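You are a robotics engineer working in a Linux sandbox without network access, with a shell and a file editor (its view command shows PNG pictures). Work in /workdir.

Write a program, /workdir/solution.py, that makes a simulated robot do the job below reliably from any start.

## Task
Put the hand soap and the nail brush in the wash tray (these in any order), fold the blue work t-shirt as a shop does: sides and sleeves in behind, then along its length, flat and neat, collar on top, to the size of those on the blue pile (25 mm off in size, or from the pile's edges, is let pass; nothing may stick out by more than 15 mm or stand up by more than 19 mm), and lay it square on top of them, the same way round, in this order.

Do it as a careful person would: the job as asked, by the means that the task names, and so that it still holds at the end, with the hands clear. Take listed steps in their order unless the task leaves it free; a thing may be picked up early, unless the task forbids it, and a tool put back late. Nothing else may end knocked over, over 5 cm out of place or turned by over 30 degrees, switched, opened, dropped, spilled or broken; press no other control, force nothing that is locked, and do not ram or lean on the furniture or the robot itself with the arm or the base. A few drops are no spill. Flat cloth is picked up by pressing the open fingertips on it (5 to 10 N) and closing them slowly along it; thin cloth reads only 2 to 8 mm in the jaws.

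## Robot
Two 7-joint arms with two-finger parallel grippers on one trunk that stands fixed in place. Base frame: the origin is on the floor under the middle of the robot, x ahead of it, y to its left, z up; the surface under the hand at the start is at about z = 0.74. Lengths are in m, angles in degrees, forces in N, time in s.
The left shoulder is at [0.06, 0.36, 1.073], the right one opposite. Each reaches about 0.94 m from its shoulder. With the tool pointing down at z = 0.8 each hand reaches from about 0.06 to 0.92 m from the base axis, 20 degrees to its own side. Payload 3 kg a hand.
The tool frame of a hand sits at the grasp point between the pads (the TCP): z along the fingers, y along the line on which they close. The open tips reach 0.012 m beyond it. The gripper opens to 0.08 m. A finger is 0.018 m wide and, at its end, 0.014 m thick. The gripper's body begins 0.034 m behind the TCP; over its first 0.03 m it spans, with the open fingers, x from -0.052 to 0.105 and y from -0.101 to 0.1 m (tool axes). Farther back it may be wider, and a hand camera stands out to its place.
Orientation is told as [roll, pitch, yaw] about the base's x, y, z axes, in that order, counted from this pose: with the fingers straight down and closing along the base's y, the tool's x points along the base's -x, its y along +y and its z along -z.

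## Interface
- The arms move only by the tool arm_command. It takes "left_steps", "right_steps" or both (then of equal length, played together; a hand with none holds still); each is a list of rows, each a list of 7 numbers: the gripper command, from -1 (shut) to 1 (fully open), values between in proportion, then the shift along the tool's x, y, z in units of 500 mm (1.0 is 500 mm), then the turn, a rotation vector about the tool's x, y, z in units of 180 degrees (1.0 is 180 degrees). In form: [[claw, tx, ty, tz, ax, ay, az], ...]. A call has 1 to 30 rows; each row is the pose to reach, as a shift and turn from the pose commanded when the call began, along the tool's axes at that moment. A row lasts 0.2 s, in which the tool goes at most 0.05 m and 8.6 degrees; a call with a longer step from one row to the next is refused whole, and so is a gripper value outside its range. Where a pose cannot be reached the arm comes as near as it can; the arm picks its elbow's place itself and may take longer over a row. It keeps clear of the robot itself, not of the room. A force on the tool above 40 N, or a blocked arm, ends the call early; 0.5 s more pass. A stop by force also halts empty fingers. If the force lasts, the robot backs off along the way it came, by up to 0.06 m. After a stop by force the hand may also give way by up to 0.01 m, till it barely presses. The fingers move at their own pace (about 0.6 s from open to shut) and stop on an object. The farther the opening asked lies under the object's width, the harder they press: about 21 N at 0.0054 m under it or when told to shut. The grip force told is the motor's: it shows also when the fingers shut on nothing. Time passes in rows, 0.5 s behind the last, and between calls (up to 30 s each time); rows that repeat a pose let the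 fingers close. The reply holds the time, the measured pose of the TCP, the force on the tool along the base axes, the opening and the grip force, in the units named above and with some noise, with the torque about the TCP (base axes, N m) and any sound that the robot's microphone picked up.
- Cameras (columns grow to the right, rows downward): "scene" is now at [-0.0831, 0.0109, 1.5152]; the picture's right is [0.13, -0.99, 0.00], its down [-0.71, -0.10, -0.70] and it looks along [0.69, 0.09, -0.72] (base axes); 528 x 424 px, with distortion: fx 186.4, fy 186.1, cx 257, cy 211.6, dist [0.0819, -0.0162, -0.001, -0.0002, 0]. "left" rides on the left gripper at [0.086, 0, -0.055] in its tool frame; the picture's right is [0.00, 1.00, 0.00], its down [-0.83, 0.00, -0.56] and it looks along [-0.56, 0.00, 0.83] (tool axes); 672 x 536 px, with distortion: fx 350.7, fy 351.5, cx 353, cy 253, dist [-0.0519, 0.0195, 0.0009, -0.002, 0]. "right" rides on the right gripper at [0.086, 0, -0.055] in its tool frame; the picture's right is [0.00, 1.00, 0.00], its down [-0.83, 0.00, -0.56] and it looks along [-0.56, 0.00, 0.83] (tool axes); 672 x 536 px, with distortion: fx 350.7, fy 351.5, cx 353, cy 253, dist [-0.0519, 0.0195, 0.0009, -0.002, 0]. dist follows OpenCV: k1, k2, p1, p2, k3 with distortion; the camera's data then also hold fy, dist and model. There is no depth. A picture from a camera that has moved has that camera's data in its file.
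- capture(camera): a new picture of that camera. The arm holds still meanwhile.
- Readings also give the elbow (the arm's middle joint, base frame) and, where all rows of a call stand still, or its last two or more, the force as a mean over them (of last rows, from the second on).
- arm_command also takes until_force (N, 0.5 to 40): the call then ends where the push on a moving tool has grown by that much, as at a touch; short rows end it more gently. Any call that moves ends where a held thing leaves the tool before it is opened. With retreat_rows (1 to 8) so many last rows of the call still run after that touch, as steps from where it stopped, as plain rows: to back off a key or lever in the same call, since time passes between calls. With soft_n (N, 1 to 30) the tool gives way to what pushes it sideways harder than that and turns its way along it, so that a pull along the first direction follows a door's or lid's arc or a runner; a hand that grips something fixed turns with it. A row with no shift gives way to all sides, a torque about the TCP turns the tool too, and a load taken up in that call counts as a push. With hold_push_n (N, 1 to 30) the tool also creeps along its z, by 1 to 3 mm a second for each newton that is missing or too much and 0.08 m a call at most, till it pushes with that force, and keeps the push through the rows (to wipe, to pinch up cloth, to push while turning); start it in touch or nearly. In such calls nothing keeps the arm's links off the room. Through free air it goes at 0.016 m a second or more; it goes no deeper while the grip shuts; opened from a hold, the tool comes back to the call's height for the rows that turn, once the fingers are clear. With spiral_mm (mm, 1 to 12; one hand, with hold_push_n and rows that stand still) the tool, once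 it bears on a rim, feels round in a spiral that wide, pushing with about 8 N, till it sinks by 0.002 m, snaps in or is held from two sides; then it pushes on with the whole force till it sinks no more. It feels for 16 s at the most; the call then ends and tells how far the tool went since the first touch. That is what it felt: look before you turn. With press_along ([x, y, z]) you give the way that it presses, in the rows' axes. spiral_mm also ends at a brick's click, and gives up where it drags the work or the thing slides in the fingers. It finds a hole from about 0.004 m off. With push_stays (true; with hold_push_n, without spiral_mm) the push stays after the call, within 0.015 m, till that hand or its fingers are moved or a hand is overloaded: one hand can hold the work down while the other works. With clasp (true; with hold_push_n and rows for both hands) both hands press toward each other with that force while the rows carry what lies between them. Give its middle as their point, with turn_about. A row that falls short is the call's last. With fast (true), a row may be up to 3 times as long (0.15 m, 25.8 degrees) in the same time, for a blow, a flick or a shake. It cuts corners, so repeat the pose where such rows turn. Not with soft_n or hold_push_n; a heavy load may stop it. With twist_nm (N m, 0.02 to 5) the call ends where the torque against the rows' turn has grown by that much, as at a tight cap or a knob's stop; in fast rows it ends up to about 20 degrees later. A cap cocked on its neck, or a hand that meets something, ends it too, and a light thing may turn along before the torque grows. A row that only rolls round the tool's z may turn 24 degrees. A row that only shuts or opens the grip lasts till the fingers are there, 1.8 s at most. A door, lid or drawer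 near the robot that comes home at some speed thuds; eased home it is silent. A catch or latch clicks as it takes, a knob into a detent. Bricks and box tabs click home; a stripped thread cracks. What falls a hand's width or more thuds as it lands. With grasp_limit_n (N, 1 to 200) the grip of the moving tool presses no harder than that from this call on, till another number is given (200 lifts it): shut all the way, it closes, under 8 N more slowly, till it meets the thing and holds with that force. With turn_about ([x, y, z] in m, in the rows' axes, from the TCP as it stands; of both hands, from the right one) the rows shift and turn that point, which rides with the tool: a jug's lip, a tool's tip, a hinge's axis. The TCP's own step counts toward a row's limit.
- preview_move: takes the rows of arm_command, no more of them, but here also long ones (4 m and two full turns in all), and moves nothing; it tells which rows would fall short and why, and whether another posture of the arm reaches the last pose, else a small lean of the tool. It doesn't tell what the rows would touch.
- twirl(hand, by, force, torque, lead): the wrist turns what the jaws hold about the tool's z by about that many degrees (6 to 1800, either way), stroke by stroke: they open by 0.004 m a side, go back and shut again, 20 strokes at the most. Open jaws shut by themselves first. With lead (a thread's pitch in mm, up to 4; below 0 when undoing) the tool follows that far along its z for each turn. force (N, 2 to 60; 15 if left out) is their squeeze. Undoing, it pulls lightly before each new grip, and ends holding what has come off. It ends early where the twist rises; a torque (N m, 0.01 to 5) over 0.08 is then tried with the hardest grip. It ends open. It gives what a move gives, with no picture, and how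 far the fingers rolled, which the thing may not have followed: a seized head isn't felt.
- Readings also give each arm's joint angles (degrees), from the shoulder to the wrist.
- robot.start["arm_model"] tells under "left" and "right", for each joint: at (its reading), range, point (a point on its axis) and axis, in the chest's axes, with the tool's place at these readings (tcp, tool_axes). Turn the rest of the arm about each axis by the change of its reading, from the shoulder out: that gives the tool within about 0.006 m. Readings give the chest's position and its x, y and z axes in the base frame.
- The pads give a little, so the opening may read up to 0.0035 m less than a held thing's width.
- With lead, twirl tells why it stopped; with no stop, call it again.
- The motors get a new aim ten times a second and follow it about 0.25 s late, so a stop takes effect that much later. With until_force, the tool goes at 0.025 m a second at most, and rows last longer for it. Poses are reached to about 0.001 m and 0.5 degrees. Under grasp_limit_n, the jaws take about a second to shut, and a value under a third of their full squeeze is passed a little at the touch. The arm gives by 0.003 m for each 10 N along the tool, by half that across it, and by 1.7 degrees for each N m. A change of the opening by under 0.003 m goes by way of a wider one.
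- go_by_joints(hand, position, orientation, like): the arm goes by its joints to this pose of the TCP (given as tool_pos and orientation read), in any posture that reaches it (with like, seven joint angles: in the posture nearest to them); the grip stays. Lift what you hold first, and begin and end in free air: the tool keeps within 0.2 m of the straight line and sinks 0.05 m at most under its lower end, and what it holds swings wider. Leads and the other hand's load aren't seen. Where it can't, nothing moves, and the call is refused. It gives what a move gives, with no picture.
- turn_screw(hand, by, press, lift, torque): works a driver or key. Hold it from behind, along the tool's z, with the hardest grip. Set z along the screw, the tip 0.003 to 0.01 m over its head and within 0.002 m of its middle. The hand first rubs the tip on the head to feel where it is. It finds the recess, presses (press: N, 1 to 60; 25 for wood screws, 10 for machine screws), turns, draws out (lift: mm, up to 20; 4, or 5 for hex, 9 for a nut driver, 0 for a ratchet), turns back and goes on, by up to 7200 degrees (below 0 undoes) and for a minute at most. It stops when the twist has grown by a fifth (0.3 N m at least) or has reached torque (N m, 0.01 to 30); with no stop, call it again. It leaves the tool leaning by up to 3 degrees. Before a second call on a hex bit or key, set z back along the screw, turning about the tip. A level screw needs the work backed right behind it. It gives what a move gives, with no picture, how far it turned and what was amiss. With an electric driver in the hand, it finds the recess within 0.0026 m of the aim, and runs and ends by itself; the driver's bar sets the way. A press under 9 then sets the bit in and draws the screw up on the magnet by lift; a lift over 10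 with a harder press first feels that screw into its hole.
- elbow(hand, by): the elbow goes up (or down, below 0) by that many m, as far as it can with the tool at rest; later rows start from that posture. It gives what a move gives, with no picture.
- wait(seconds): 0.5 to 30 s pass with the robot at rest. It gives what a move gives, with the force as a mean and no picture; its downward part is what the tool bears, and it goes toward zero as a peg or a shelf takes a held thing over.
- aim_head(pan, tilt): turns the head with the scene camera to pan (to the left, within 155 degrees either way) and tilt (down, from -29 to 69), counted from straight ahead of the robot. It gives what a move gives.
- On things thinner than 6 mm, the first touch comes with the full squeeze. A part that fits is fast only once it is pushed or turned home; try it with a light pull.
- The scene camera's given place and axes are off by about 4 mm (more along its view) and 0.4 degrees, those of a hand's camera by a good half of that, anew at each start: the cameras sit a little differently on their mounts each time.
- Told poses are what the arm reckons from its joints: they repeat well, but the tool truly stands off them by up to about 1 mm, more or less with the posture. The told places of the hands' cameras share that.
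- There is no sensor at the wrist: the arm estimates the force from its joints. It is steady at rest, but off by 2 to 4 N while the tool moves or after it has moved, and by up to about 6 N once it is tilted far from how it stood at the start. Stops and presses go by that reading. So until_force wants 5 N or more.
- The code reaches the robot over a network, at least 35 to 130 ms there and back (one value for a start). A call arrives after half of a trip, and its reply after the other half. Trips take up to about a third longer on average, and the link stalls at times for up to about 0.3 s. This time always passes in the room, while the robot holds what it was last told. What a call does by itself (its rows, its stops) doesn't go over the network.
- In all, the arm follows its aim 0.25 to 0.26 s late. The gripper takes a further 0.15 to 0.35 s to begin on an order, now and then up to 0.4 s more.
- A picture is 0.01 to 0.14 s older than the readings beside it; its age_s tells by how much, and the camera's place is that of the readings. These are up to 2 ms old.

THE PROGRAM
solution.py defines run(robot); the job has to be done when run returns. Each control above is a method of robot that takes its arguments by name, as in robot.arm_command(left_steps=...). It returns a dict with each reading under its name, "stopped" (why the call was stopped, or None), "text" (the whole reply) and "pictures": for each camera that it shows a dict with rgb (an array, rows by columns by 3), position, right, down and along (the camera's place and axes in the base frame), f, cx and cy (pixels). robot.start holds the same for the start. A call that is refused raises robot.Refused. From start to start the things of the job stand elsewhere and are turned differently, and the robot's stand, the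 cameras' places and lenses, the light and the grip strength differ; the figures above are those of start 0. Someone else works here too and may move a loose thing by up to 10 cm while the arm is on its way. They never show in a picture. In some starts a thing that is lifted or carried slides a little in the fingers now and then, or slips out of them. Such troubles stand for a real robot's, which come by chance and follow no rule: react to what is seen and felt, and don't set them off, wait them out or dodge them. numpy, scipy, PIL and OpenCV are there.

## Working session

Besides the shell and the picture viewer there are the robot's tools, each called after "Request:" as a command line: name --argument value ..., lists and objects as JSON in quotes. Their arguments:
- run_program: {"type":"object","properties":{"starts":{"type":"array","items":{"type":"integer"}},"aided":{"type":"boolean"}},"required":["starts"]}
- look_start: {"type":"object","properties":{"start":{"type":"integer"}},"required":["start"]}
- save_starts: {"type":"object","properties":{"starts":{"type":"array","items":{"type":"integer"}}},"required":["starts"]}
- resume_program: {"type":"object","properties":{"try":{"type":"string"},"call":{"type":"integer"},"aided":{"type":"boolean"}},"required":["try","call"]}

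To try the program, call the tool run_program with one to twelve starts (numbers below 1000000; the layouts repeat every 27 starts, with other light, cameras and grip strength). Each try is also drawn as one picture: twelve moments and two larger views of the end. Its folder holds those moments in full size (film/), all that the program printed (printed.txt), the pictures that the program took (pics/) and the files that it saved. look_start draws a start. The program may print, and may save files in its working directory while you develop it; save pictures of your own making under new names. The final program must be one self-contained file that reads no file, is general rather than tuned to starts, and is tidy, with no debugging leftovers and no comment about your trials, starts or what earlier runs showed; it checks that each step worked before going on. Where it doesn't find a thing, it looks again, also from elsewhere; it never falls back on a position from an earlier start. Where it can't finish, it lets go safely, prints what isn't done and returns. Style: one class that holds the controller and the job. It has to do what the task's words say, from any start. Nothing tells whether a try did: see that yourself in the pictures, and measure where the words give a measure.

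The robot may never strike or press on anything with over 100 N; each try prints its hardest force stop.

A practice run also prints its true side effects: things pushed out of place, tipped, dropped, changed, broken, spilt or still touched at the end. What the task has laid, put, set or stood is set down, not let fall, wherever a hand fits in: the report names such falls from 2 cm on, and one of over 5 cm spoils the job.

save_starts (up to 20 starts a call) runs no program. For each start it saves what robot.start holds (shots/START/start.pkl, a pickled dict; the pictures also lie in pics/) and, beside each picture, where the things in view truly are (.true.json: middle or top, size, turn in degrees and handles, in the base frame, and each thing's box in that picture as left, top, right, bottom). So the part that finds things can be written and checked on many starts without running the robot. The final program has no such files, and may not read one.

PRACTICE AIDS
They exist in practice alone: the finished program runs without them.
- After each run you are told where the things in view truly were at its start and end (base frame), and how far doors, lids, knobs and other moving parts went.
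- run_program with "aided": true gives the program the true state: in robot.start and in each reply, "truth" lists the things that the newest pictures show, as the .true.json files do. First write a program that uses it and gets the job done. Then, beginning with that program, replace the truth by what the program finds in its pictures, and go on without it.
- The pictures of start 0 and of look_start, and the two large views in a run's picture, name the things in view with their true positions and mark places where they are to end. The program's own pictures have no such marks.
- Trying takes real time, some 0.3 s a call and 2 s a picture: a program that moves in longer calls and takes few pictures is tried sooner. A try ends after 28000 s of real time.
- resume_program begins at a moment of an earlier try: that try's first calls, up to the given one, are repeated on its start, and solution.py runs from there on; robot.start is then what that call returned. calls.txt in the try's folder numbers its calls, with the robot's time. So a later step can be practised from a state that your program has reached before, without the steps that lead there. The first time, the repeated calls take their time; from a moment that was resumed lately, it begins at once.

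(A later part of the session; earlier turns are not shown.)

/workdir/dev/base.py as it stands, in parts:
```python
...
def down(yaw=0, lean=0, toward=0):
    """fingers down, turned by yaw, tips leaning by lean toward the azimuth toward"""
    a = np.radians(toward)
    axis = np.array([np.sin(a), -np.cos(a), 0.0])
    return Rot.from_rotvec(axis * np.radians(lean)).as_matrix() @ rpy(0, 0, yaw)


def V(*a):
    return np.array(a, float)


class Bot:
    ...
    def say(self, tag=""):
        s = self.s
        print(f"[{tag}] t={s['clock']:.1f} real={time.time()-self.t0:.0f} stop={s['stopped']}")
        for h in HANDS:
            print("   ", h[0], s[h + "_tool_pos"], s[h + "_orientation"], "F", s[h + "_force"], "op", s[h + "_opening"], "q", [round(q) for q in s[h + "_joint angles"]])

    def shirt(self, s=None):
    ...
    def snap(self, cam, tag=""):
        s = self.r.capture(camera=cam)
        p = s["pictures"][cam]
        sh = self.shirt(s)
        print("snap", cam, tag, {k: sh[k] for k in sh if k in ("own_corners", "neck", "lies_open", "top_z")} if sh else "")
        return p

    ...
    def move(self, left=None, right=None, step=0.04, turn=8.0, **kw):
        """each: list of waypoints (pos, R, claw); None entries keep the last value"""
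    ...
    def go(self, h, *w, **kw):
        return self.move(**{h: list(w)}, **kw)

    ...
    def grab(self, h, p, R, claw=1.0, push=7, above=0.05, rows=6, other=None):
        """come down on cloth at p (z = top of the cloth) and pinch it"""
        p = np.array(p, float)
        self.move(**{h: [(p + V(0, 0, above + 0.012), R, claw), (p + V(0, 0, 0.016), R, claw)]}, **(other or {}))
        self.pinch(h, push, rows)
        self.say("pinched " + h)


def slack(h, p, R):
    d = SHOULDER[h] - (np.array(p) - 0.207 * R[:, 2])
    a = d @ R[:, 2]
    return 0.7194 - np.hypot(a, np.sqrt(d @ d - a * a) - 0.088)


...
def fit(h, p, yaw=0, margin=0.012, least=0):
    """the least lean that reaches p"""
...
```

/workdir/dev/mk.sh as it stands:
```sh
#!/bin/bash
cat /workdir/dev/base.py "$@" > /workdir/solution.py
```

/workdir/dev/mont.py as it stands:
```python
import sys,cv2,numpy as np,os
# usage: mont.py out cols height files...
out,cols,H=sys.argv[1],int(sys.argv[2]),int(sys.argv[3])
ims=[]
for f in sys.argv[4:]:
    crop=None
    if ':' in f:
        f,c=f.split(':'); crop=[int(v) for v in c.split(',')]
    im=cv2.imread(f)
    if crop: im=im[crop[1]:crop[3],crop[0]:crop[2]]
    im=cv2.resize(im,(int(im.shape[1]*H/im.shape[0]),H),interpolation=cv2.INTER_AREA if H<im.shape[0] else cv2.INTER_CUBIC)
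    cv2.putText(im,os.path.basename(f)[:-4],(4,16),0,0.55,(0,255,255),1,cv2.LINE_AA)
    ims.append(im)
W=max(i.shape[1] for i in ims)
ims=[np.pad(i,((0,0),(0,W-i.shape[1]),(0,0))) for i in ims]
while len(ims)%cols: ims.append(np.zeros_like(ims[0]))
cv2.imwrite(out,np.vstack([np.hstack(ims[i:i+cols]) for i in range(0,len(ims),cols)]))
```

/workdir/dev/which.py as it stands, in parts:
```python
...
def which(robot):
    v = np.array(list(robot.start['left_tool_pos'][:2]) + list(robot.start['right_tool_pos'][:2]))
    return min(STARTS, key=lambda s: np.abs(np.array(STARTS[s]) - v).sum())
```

Request:
run_program --starts '[0,1,2]' --aided true

```text
start 0: the program ran to its end; ended at 15 s after 9 calls; force stops 0; side effects: shop tee is still touched; picture: runs/006_start0/film.png
truly, at the start (base frame, m): hand soap middle [0.604, -0.107, 0.752], turned -89.0 degrees; wash tray top [0.695, 0.33, 0.744], turned -90.0 degrees; nail brush middle [0.621, -0.206, 0.753], turned -115.0 degrees; blue work t-shirt middle [0.768, -0.025, 0.764], its own corners (two of the hem, then the upper outer ends) [[0.737, 0.151, 0.75], [0.764, 0.064, 0.741], [0.823, 0.102, 0.741], [0.798, 0.022, 0.784]], the middle of its top edge [0.762, 0.011, 0.776], 22% lying open; wash tray middle [0.695, 0.33, 0.751], turned -90.0 degrees; folded blue t-shirt middle [0.803, -0.542, 0.769], turned -97.0 degrees; folded blue t-shirt middle [0.807, -0.555, 0.749], turned -99.0 degrees
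truly, at the end (base frame, m): hand soap middle [0.604, -0.107, 0.752], turned -89.0 degrees; wash tray top [0.695, 0.33, 0.744], turned -90.0 degrees; nail brush middle [0.621, -0.206, 0.753], turned -115.0 degrees; blue work t-shirt middle [0.411, 0.026, 1.058], its own corners (two of the hem, then the upper outer ends) [[0.421, 0.048, 1.504], [0.377, 0.078, 1.075], [0.474, 0.059, 0.732], [0.467, -0.032, 0.962]], the middle of its top edge [0.393, -0.05, 0.819], 7% lying open
[pinched left] t=7.2 real=50 stop=None
    l [0.7451, 0.1339, 0.7599] [-0.1, -0.1, -0.3] F [0.3, -2.3, 7.3] op 0.0041 q [14, 56, 6, 81, -7, 44, 21]
    r [0.4497, -0.4499, 1.2001] [0.0, 0.0, 0.0] F [-0.8, 0.4, -0.2] op 0.0799 q [-2, -29, -9, 128, -4, 81, -9]
snap left  {'top_z': 0.812, 'own_corners': [[0.762, 0.135, 0.751], [0.764, 0.073, 0.741], [0.824, 0.103, 0.741], [0.801, 0.028, 0.783]], 'lies_open': 0.22, 'neck': [0.765, 0.02, 0.776]}
[hang] t=11.9 real=93 stop=None
    l [0.4009, 0.0482, 1.4982] [-47.7, -41.5, 19.2] F [-1.9, -0.2, -3.0] op 0.0037 q [27, -38, 10, 116, 11, 41, 35]
    r [0.4499, -0.4495, 1.1999] [0.0, 0.0, 0.0] F [0.4, -0.6, -1.1] op 0.0799 q [-2, -29, -9, 128, -4, 81, -9]
snap scene  {'top_z': 1.511, 'own_corners': [[0.42, 0.048, 1.504], [0.357, 0.079, 1.076], [0.403, 0.059, 0.729], [0.41, -0.03, 0.958]], 'lies_open': 0.06, 'neck': [0.318, -0.035, 0.823]}
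snap scene  {'top_z': 1.511, 'own_corners': [[0.421, 0.048, 1.504], [0.373, 0.078, 1.075], [0.467, 0.062, 0.731], [0.464, -0.029, 0.961]], 'lies_open': 0.07, 'neck': [0.39, -0.05, 0.819]}
snap right  {'top_z': 1.511, 'own_corners': [[0.421, 0.048, 1.504], [0.375, 0.078, 1.074], [0.472, 0.06, 0.731], [0.466, -0.031, 0.962]], 'lies_open': 0.07, 'neck': [0.392, -0.05, 0.819]}
[end] t=15.2 real=117 stop=None
    l [0.4012, 0.0482, 1.4981] [-47.8, -41.5, 19.3] F [-2.2, 0.7, -3.9] op 0.0037 q [27, -38, 10, 116, 11, 41, 35]
    r [0.3998, -0.5, 1.0503] [-0.1, -50.3, 90.4] F [2.6, 0.0, 0.8] op 0.0799 q [34, -35, -70, 139, 12, 79, -120]
real 116.89970088005066

start 1: the program ran to its end; ended at 26 s after 15 calls; force stops 0; side effects: shop tee is still touched; picture: runs/006_start1/film.png
truly, at the start (base frame, m): hand soap middle [0.606, -0.103, 0.752], turned -61.0 degrees; wash tray top [0.695, 0.33, 0.744], turned -90.0 degrees; nail brush middle [0.589, -0.272, 0.753], turned -77.0 degrees; blue work t-shirt middle [0.768, -0.025, 0.764], its own corners (two of the hem, then the upper outer ends) [[0.737, 0.151, 0.75], [0.764, 0.064, 0.741], [0.823, 0.102, 0.741], [0.798, 0.022, 0.784]], the middle of its top edge [0.762, 0.011, 0.776], 22% lying open; wash tray middle [0.695, 0.33, 0.751], turned -90.0 degrees; folded blue t-shirt middle [0.821, -0.409, 0.769], turned -90.0 degrees; folded blue t-shirt middle [0.827, -0.418, 0.749], turned -93.0 degrees
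truly, at the end (base frame, m): hand soap middle [0.606, -0.103, 0.752], turned -61.0 degrees; wash tray top [0.695, 0.33, 0.744], turned -90.0 degrees; nail brush middle [0.589, -0.272, 0.753], turned -77.0 degrees; blue work t-shirt middle [0.584, -0.051, 1.105], its own corners (two of the hem, then the upper outer ends) [[0.605, 0.281, 1.296], [0.572, 0.227, 0.863], [0.589, -0.134, 0.759], [0.604, -0.284, 1.4]], the middle of its top edge [0.622, -0.275, 1.058], 10% lying open
p=None
    l [0.6498, 0.3499, 0.9503] [0.0, 0.0, 0.0] F [-0.6, -0.8, -2.6] op 0.0801 q [0, 15, 0, 117, 0, 48, 1]
    r [0.8137, 0.0044, 0.7656] [0.0, -19.9, 27.1] F [-2.4, -2.4, 3.2] op 0.0045 q [21, 72, 8, 54, -11, 34, 3]
snap right  {'top_z': 0.81, 'own_corners': [[0.755, 0.15, 0.746], [0.764, 0.064, 0.741], [0.824, 0.103, 0.741], [0.817, 0.005, 0.748]], 'lies_open': 0.22, 'neck': [0.781, 0.012, 0.761]}
snap left  {'top_z': 0.933, 'own_corners': [[0.757, 0.148, 0.747], [0.764, 0.063, 0.741], [0.824, 0.103, 0.741], [0.746, -0.201, 0.899]], 'lies_open': 0.22, 'neck': [0.775, 0.009, 0.771]}
[0.757 0.148 0.747]
[pinched left] t=20.5 real=161 stop=None
    l [0.766, 0.13, 0.7568] [-0.3, -0.5, -0.3] F [-2.1, -3.0, 7.0] op 0.0036 q [16, 60, 3, 73, -3, 47, 19]
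    r [0.7492, -0.1996, 0.9178] [0.1, -0.2, 0.1] F [1.4, -0.7, -0.2] op 0.0042 q [9, 37, 5, 88, -3, 55, 15]
snap left  {'top_z': 0.933, 'own_corners': [[0.768, 0.131, 0.751], [0.764, 0.081, 0.741], [0.826, 0.103, 0.741], [0.746, -0.201, 0.899]], 'lies_open': 0.22, 'neck': [0.778, 0.015, 0.774]}
[up] t=23.7 real=194 stop=None
    l [0.603, 0.2662, 1.2979] [0.1, -19.3, 0.0] F [-0.7, -6.6, -0.4] op 0.0033 q [9, -12, 2, 105, -4, 69, 12]
    r [0.599, -0.2683, 1.4167] [0.4, -30.0, -0.3] F [2.0, 3.7, -1.7] op 0.0045 q [7, -14, 4, 93, -4, 71, 11]
snap scene  {'top_z': 1.426, 'own_corners': [[0.607, 0.267, 1.293], [0.583, 0.233, 0.858], [0.575, -0.167, 0.75], [0.605, -0.27, 1.399]], 'lies_open': 0.1, 'neck': [0.609, -0.246, 1.055]}
[stretch] t=25.5 real=209 stop=stopped in row 2 (left hand): the force on the tool changed by as much as was asked; the commanded pose now lies on the row's line, as far along as the tool got
    l [0.6012, 0.2811, 1.3001] [-0.5, -19.6, 0.3] F [-1.3, -11.1, 1.5] op 0.0036 q [9, -13, 0, 106, -3, 68, 10]
    r [0.5974, -0.2823, 1.4174] [0.5, -30.3, -0.4] F [1.0, 8.1, -2.4] op 0.0048 q [7, -14, 2, 94, -4, 71, 10]
snap scene  {'top_z': 1.427, 'own_corners': [[0.605, 0.281, 1.296], [0.568, 0.229, 0.864], [0.587, -0.135, 0.759], [0.604, -0.284, 1.4]], 'lies_open': 0.1, 'neck': [0.622, -0.272, 1.058]}
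snap left  {'top_z': 1.427, 'own_corners': [[0.605, 0.281, 1.296], [0.569, 0.228, 0.864], [0.587, -0.135, 0.759], [0.604, -0.284, 1.4]], 'lies_open': 0.1, 'neck': [0.622, -0.272, 1.059]}
snap right  {'top_z': 1.427, 'own_corners': [[0.605, 0.281, 1.296], [0.572, 0.227, 0.863], [0.589, -0.134, 0.759], [0.604, -0.284, 1.4]], 'lies_open': 0.1, 'neck': [0.622, -0.275, 1.058]}
real 213.76845574378967

start 2: the program ran to its end; ended at 24 s after 11 calls; force stops 0; side effects: wash tray was pushed out of place; picture: runs/006_start2/film.png
truly, at the start (base frame, m): hand soap middle [0.591, -0.099, 0.752], turned -73.0 degrees; wash tray top [0.695, 0.33, 0.744], turned -90.0 degrees; nail brush middle [0.585, -0.294, 0.753], turned -99.0 degrees; blue work t-shirt middle [0.768, -0.025, 0.764], its own corners (two of the hem, then the upper outer ends) [[0.737, 0.15, 0.75], [0.764, 0.064, 0.741], [0.823, 0.102, 0.741], [0.798, 0.021, 0.784]], the middle of its top edge [0.762, 0.011, 0.776], 22% lying open; wash tray middle [0.695, 0.33, 0.751], turned -90.0 degrees
truly, at the end (base frame, m): hand soap middle [0.591, -0.099, 0.752], turned -73.0 degrees; wash tray top [0.695, 0.532, 0.744], turned -90.0 degrees; nail brush middle [0.585, -0.294, 0.753], turned -99.0 degrees; blue work t-shirt middle [0.768, -0.025, 0.764], its own corners (two of the hem, then the upper outer ends) [[0.737, 0.15, 0.75], [0.764, 0.064, 0.741], [0.823, 0.102, 0.741], [0.798, 0.021, 0.784]], the middle of its top edge [0.762, 0.011, 0.776], 22% lying open; wash tray middle [0.695, 0.532, 0.751], turned -90.0 degrees
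snap right  {'top_z': 0.812, 'own_corners': [[0.737, 0.15, 0.75], [0.764, 0.064, 0.741], [0.823, 0.102, 0.741], [0.798, 0.021, 0.784]], 'lies_open': 0.22, 'neck': [0.762, 0.011, 0.776]}
[rim] t=5.2 real=7 stop=None
    l [0.6943, 0.3971, 0.7598] [0.0, 0.1, 0.0] F [1.3, -1.1, 0.2] op 0.0027 q [-3, 43, 0, 105, 0, 32, -3]
    r [0.5996, -0.4999, 1.2498] [0.0, 0.0, 0.0] F [0.4, -0.9, -0.6] op 0.0799 q [-3, 0, -11, 92, 0, 88, -14]
[lift] t=6.5 real=10 stop=None
    l [0.6947, 0.397, 0.78] [0.0, 0.1, 0.0] F [1.5, 0.1, -1.4] op 0.0027 q [-3, 40, 0, 106, 0, 34, -3]
    r [0.5996, -0.4998, 1.2498] [0.0, 0.0, 0.0] F [-0.7, -0.6, -1.0] op 0.0799 q [-3, 0, -11, 92, 0, 88, -14]
[moved] t=8.7 real=14 stop=None
    l [0.6951, 0.6006, 0.7617] [0.0, 0.0, 0.0] F [0.5, 0.2, 1.4] op 0.0027 q [-20, 48, -1, 94, 1, 38, -21]
    r [0.5995, -0.4998, 1.2498] [0.0, 0.0, 0.0] F [-1.7, -2.2, 0.6] op 0.0799 q [-3, 0, -11, 92, 0, 88, -14]
snap left  {'top_z': 0.812, 'own_corners': [[0.737, 0.15, 0.75], [0.764, 0.064, 0.741], [0.823, 0.102, 0.741], [0.798, 0.021, 0.784]], 'lies_open': 0.22, 'neck': [0.762, 0.011, 0.776]}
[push] t=20.6 real=29 stop=stopped in row 3 (right hand): the force on the tool changed by as much as was asked; the commanded pose now lies on the row's line, as far along as the tool got
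    l [0.5996, 0.5004, 1.1002] [0.1, 0.1, 0.1] F [0.6, 0.4, 0.7] op 0.0797 q [-15, 0, 0, 114, 0, 66, -14]
    r [0.662, -0.4998, 0.7626] [0.1, 0.0, 0.0] F [-1.5, -1.5, 2.7] op 0.0 q [-6, 40, -7, 110, 9, 30, -19]
snap right  {'top_z': 0.812, 'own_corners': [[0.737, 0.15, 0.75], [0.764, 0.064, 0.741], [0.823, 0.102, 0.741], [0.798, 0.021, 0.784]], 'lies_open': 0.22, 'neck': [0.762, 0.011, 0.776]}
real 34.22932958602905
```

```bash
cd /workdir; ls runs/006_start0/pics/*.png runs/006_start1/pics/*.png | tr '\n' ' '; a=runs/006_start0/pics; b=runs/006_start1/pics; python3 dev/mont.py tmp/m.png 3 480 $(ls $a/*.png | tail -4) $(ls $b/*.png | tail -7 | head -5)
```

```text
runs/006_start0/pics/000_left.png runs/006_start0/pics/000_right.png runs/006_start0/pics/000_scene.png runs/006_start0/pics/005_left.png runs/006_start0/pics/007_scene.png runs/006_start0/pics/009_scene.png runs/006_start0/pics/010_right.png runs/006_start1/pics/000_left.png runs/006_start1/pics/000_right.png runs/006_start1/pics/000_scene.png runs/006_start1/pics/005_right.png runs/006_start1/pics/007_left.png runs/006_start1/pics/011_left.png runs/006_start1/pics/014_scene.png runs/006_start1/pics/016_scene.png runs/006_start1/pics/017_left.png runs/006_start1/pics/018_right.png 
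```

View /workdir/tmp/m.png

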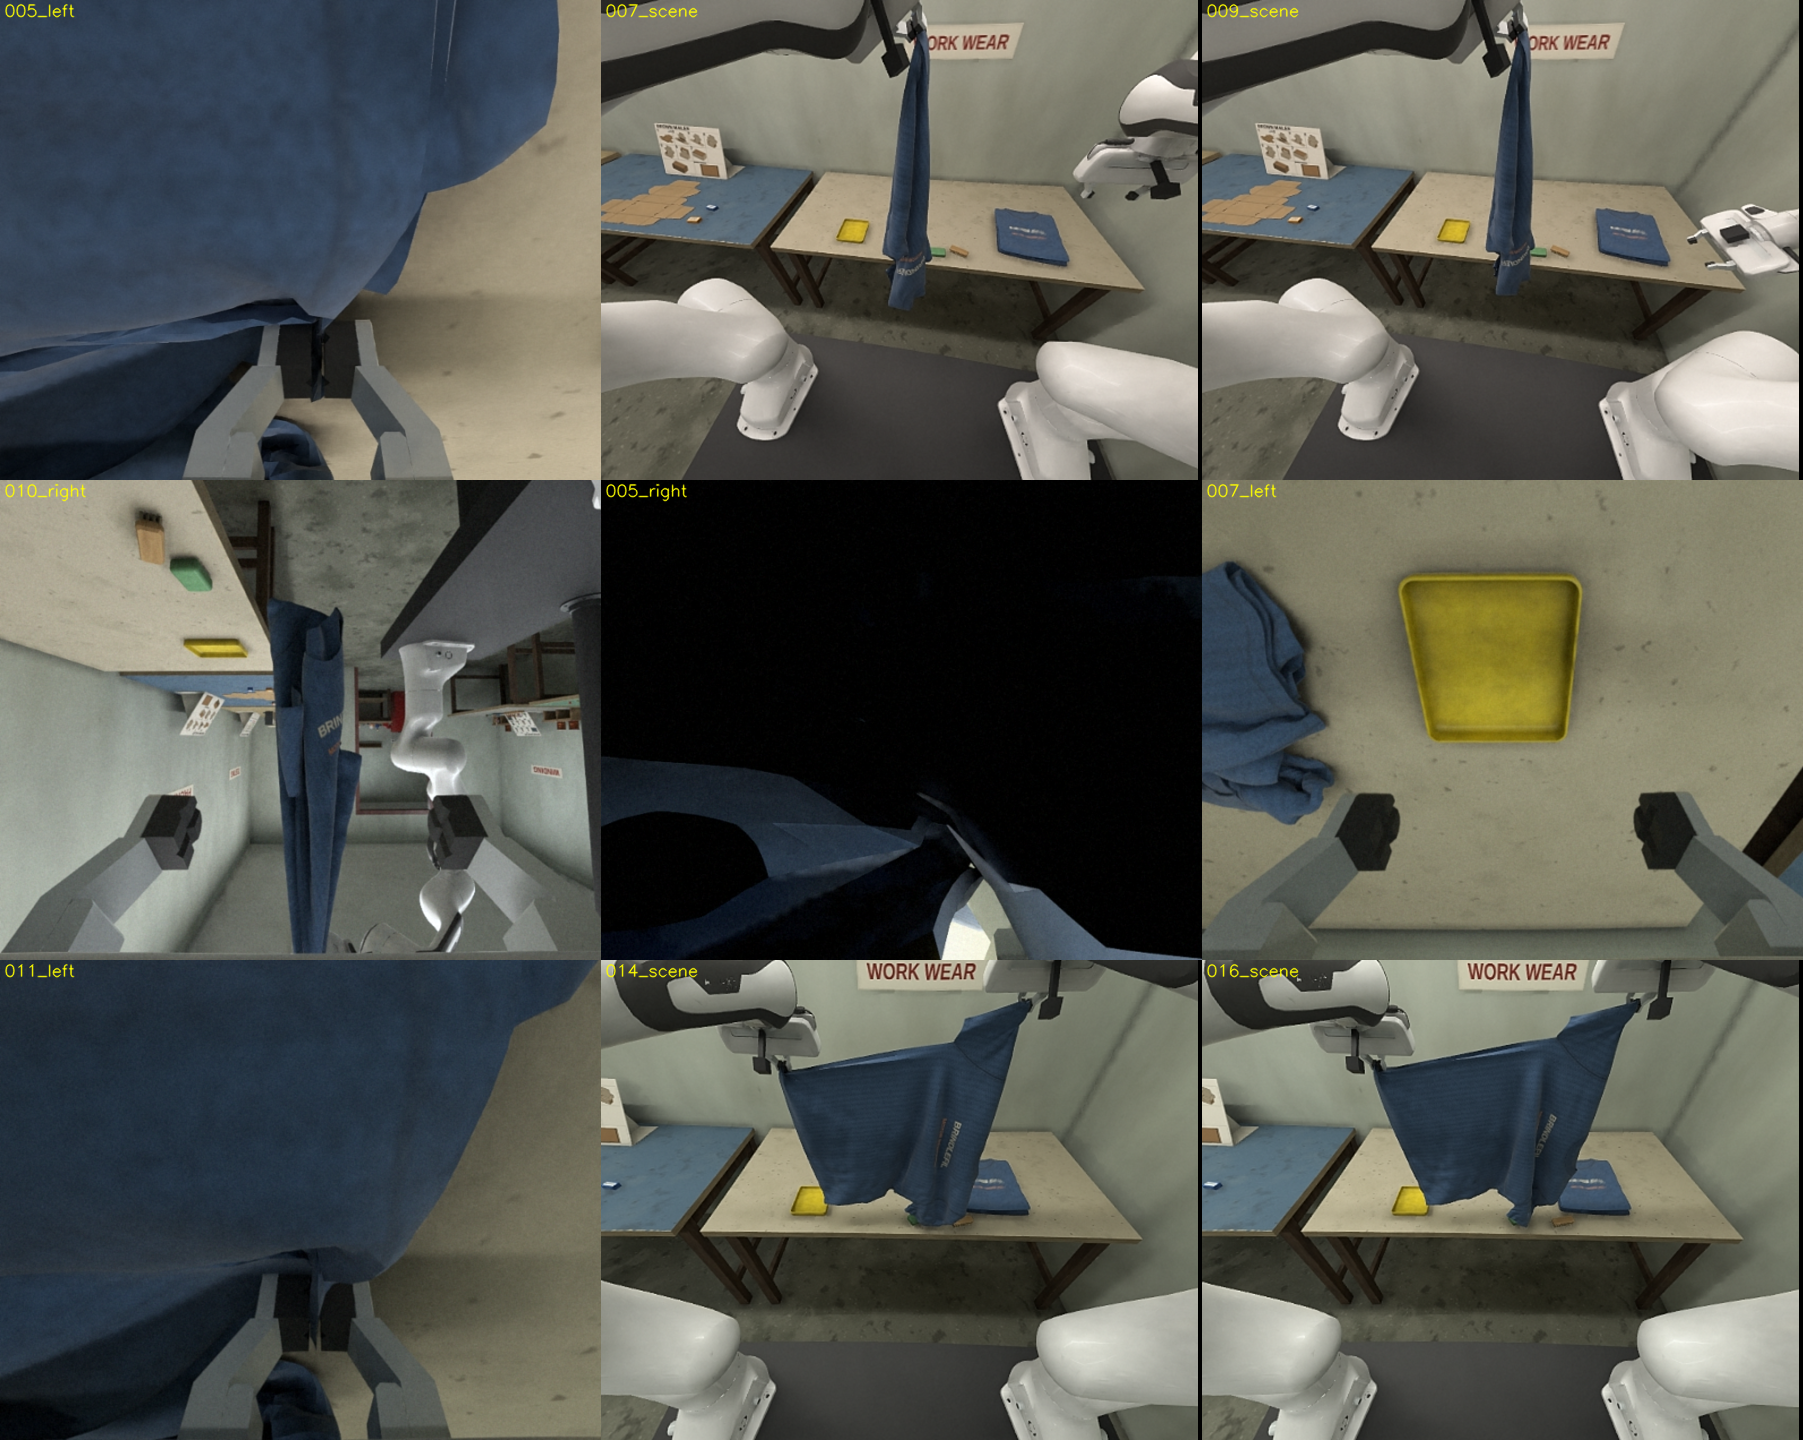

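```bash
cd /workdir
cat > dev/prep.py <<'EOF'

def thing(s, name):
    t = s["truth"]; t = t["things"] if isinstance(t, dict) else t
    return [x for x in t if x["name"] == name and "centre" in x][0]


def clear_table(b):
    s0 = b.r.start
    tray = V(*thing(s0, "wash tray")["centre"])
    def pick(h, p, yaw):
        b.go(h, (V(p[0], p[1], 0.86), down(yaw), 1), (V(p[0], p[1], 0.756), down(yaw), 1), (None, None, -1), (None, None, -1), (None, None, -1), (None, None, -1), (V(p[0], p[1], 0.87), None), step=0.05)
    def put(h, p, yaw, z):
        b.go(h, (V(p[0], p[1], 0.87), down(yaw)), (V(p[0], p[1], z + 0.01), down(yaw)), (V(p[0], p[1], z), down(yaw)), (None, None, 0.5), (None, None, 0.5), (None, None, 0.5), (V(p[0], p[1], 0.9), None), step=0.05)
    for name, dx in (("hand soap", 0.032), ("nail brush", -0.04)):
        o = thing(s0, name); p = V(*o["centre"]); yaw = o["yaw"]
        if slack("left", p, down(yaw)) < 0.01:
            b.go("left", (V(0.6, 0.4, 1.0), None), step=0.05)
            pick("right", p, yaw + 180); p = V(0.585, -0.05, 0); yaw = -90
            put("right", p, 90, 0.757)
        b.go("right", (V(0.55, -0.5, 1.05), down(0)), step=0.05)
        pick("left", p, yaw); put("left", tray + V(dx, 0, 0), -90, 0.761)
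    r = tray + V(0, 0.067, 0); r[2] = 0.76
    b.go("left", (r + V(0, 0, 0.1), down(0), 0), (r, None), (None, None, -1), (None, None, -1), (None, None, -1), (r + V(0, 0.22, 0.001), None), (None, None, 0), (None, None, 0), (r + V(0, 0.22, 0.15), None), step=0.04)
    b.say("cleared")


def take_side(b):
    b.move(left=(V(0.7, 0.33, 0.92), down(0)), right=(V(0.78, -0.02, 0.88), down(27, 13, 27), 0.3), step=0.05)
    b.grab("right", V(0.808, 0.004, 0.772), down(27, 15, 27), claw=0.3, push=5)
    b.move(right=[(V(0.78, -0.08, 0.88), None), (V(0.75, -0.2, 0.92), down(0, 0))], left=(V(0.75, 0.2, 0.85), None, 0.4), step=0.05)
    c = V(*b.shirt(b.r.capture(camera="left"))["own_corners"][0]); print(c)
    b.grab("left", V(c[0] + 0.008, c[1] - 0.016, 0.745), down(0), claw=0.4)
    b.move(left=[(V(0.7, 0.25, 1.0), down(0)), (V(0.55, 0.36, 1.3), down(0, 20))], right=[(V(0.7, -0.15, 1.1), down(0)), (V(0.55, -0.16, 1.415), down(0, 30))], step=0.05)
    b.say("up")
    b.snap("scene")
EOF
cat > dev/e3.py <<'EOF'

def drag(b, d, yl=0.36, yr=-0.165, end=0.80, fast=False):
    b.move(left=(V(0.46, yl, 0.90), down(0)), right=(V(0.46, yr, 0.90 + d), down(0)), step=0.05)
    b.snap("scene")
    L, R = [], []
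    for s, a in ((0.17, 70), (0.18, 45), (0.2, 25), (0.24, 10), (end - 0.53, 3)):
        e = V(np.cos(np.radians(a)), 0, np.sin(np.radians(a)))
        pl = V(0.53, yl, 0.748) + s * e; pr = V(0.53, yr, 0.748) + (s + d) * e
        pr[2] = min(pr[2], 0.77) if a == 3 else pr[2]
        L.append((pl, fit("left", pl, 0))); R.append((pr, fit("right", pr, 0)))
    b.move(left=L, right=R, step=0.05)
    b.say("laid")
    let_go(b)


def let_go(b):
    pl, pr = b.cmd["left"][0], b.cmd["right"][0]
    b.move(left=[(None, None, 0.2)] * 3 + [(pl + V(0, 0.02, 0.1), None), (V(0.55, 0.3, 1.25), down(0), 1)], right=[(None, None, 0.2)] * 3 + [(pr + V(0, -0.02, 0.1), None), (V(0.55, -0.15, 1.25), down(0), 1)], step=0.05)
    b.snap("left"); b.snap("right"); b.snap("scene")


def piled(b, d, yl=0.36, yr=-0.165):
    b.move(left=[(V(0.72, yl, 1.3), down(0, 30)), (V(0.6, yl, 1.1), down(0)), (V(0.6, yl, 1.0), down(0)), (V(0.79, yl, 0.765), down(0))],
           right=[(V(0.72, yr, 1.3 + d), down(0, 50)), (V(0.6, yr, 1.1 + d), down(0)), (V(0.6, yr, 1.0 + d), down(0)), (V(0.79 + d, yr, 0.775), down(0, 23, 13))], step=0.05)
    let_go(b)


def back(b, d, yl=0.36, yr=-0.165):
    b.move(left=[(V(0.88, yl, 1.3), down(0, 75)), (V(0.96, yl, 1.1), down(0, 70)), (V(0.66, yl, 0.765), down(0))],
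           right=[(V(0.88, yr, 1.3 + d), down(0, 85, 13)), (V(0.95, yr, 1.1 + d), down(0, 75, 13)), (V(0.66 - d, yr, 0.765), down(0))], step=0.05)
    let_go(b)


def run(robot):
    b = Bot(robot)
    k = which(robot)
    clear_table(b)
    take_side(b)
    if k == 0: drag(b, 0.115, end=0.79)
    if k == 6: drag(b, 0.04, end=0.86, yr=-0.18)
    if k == 8: piled(b, 0.115)
    if k == 17: back(b, 0.115)
    if k == 9: drag(b, 0.17, end=0.735, yr=-0.15)
    if k == 11: drag(b, 0.115, end=0.79, yr=-0.13)
    print("real", time.time() - b.t0)
EOF
dev/mk.sh dev/which.py dev/prep.py dev/e3.py
```

```text
(no output)
```

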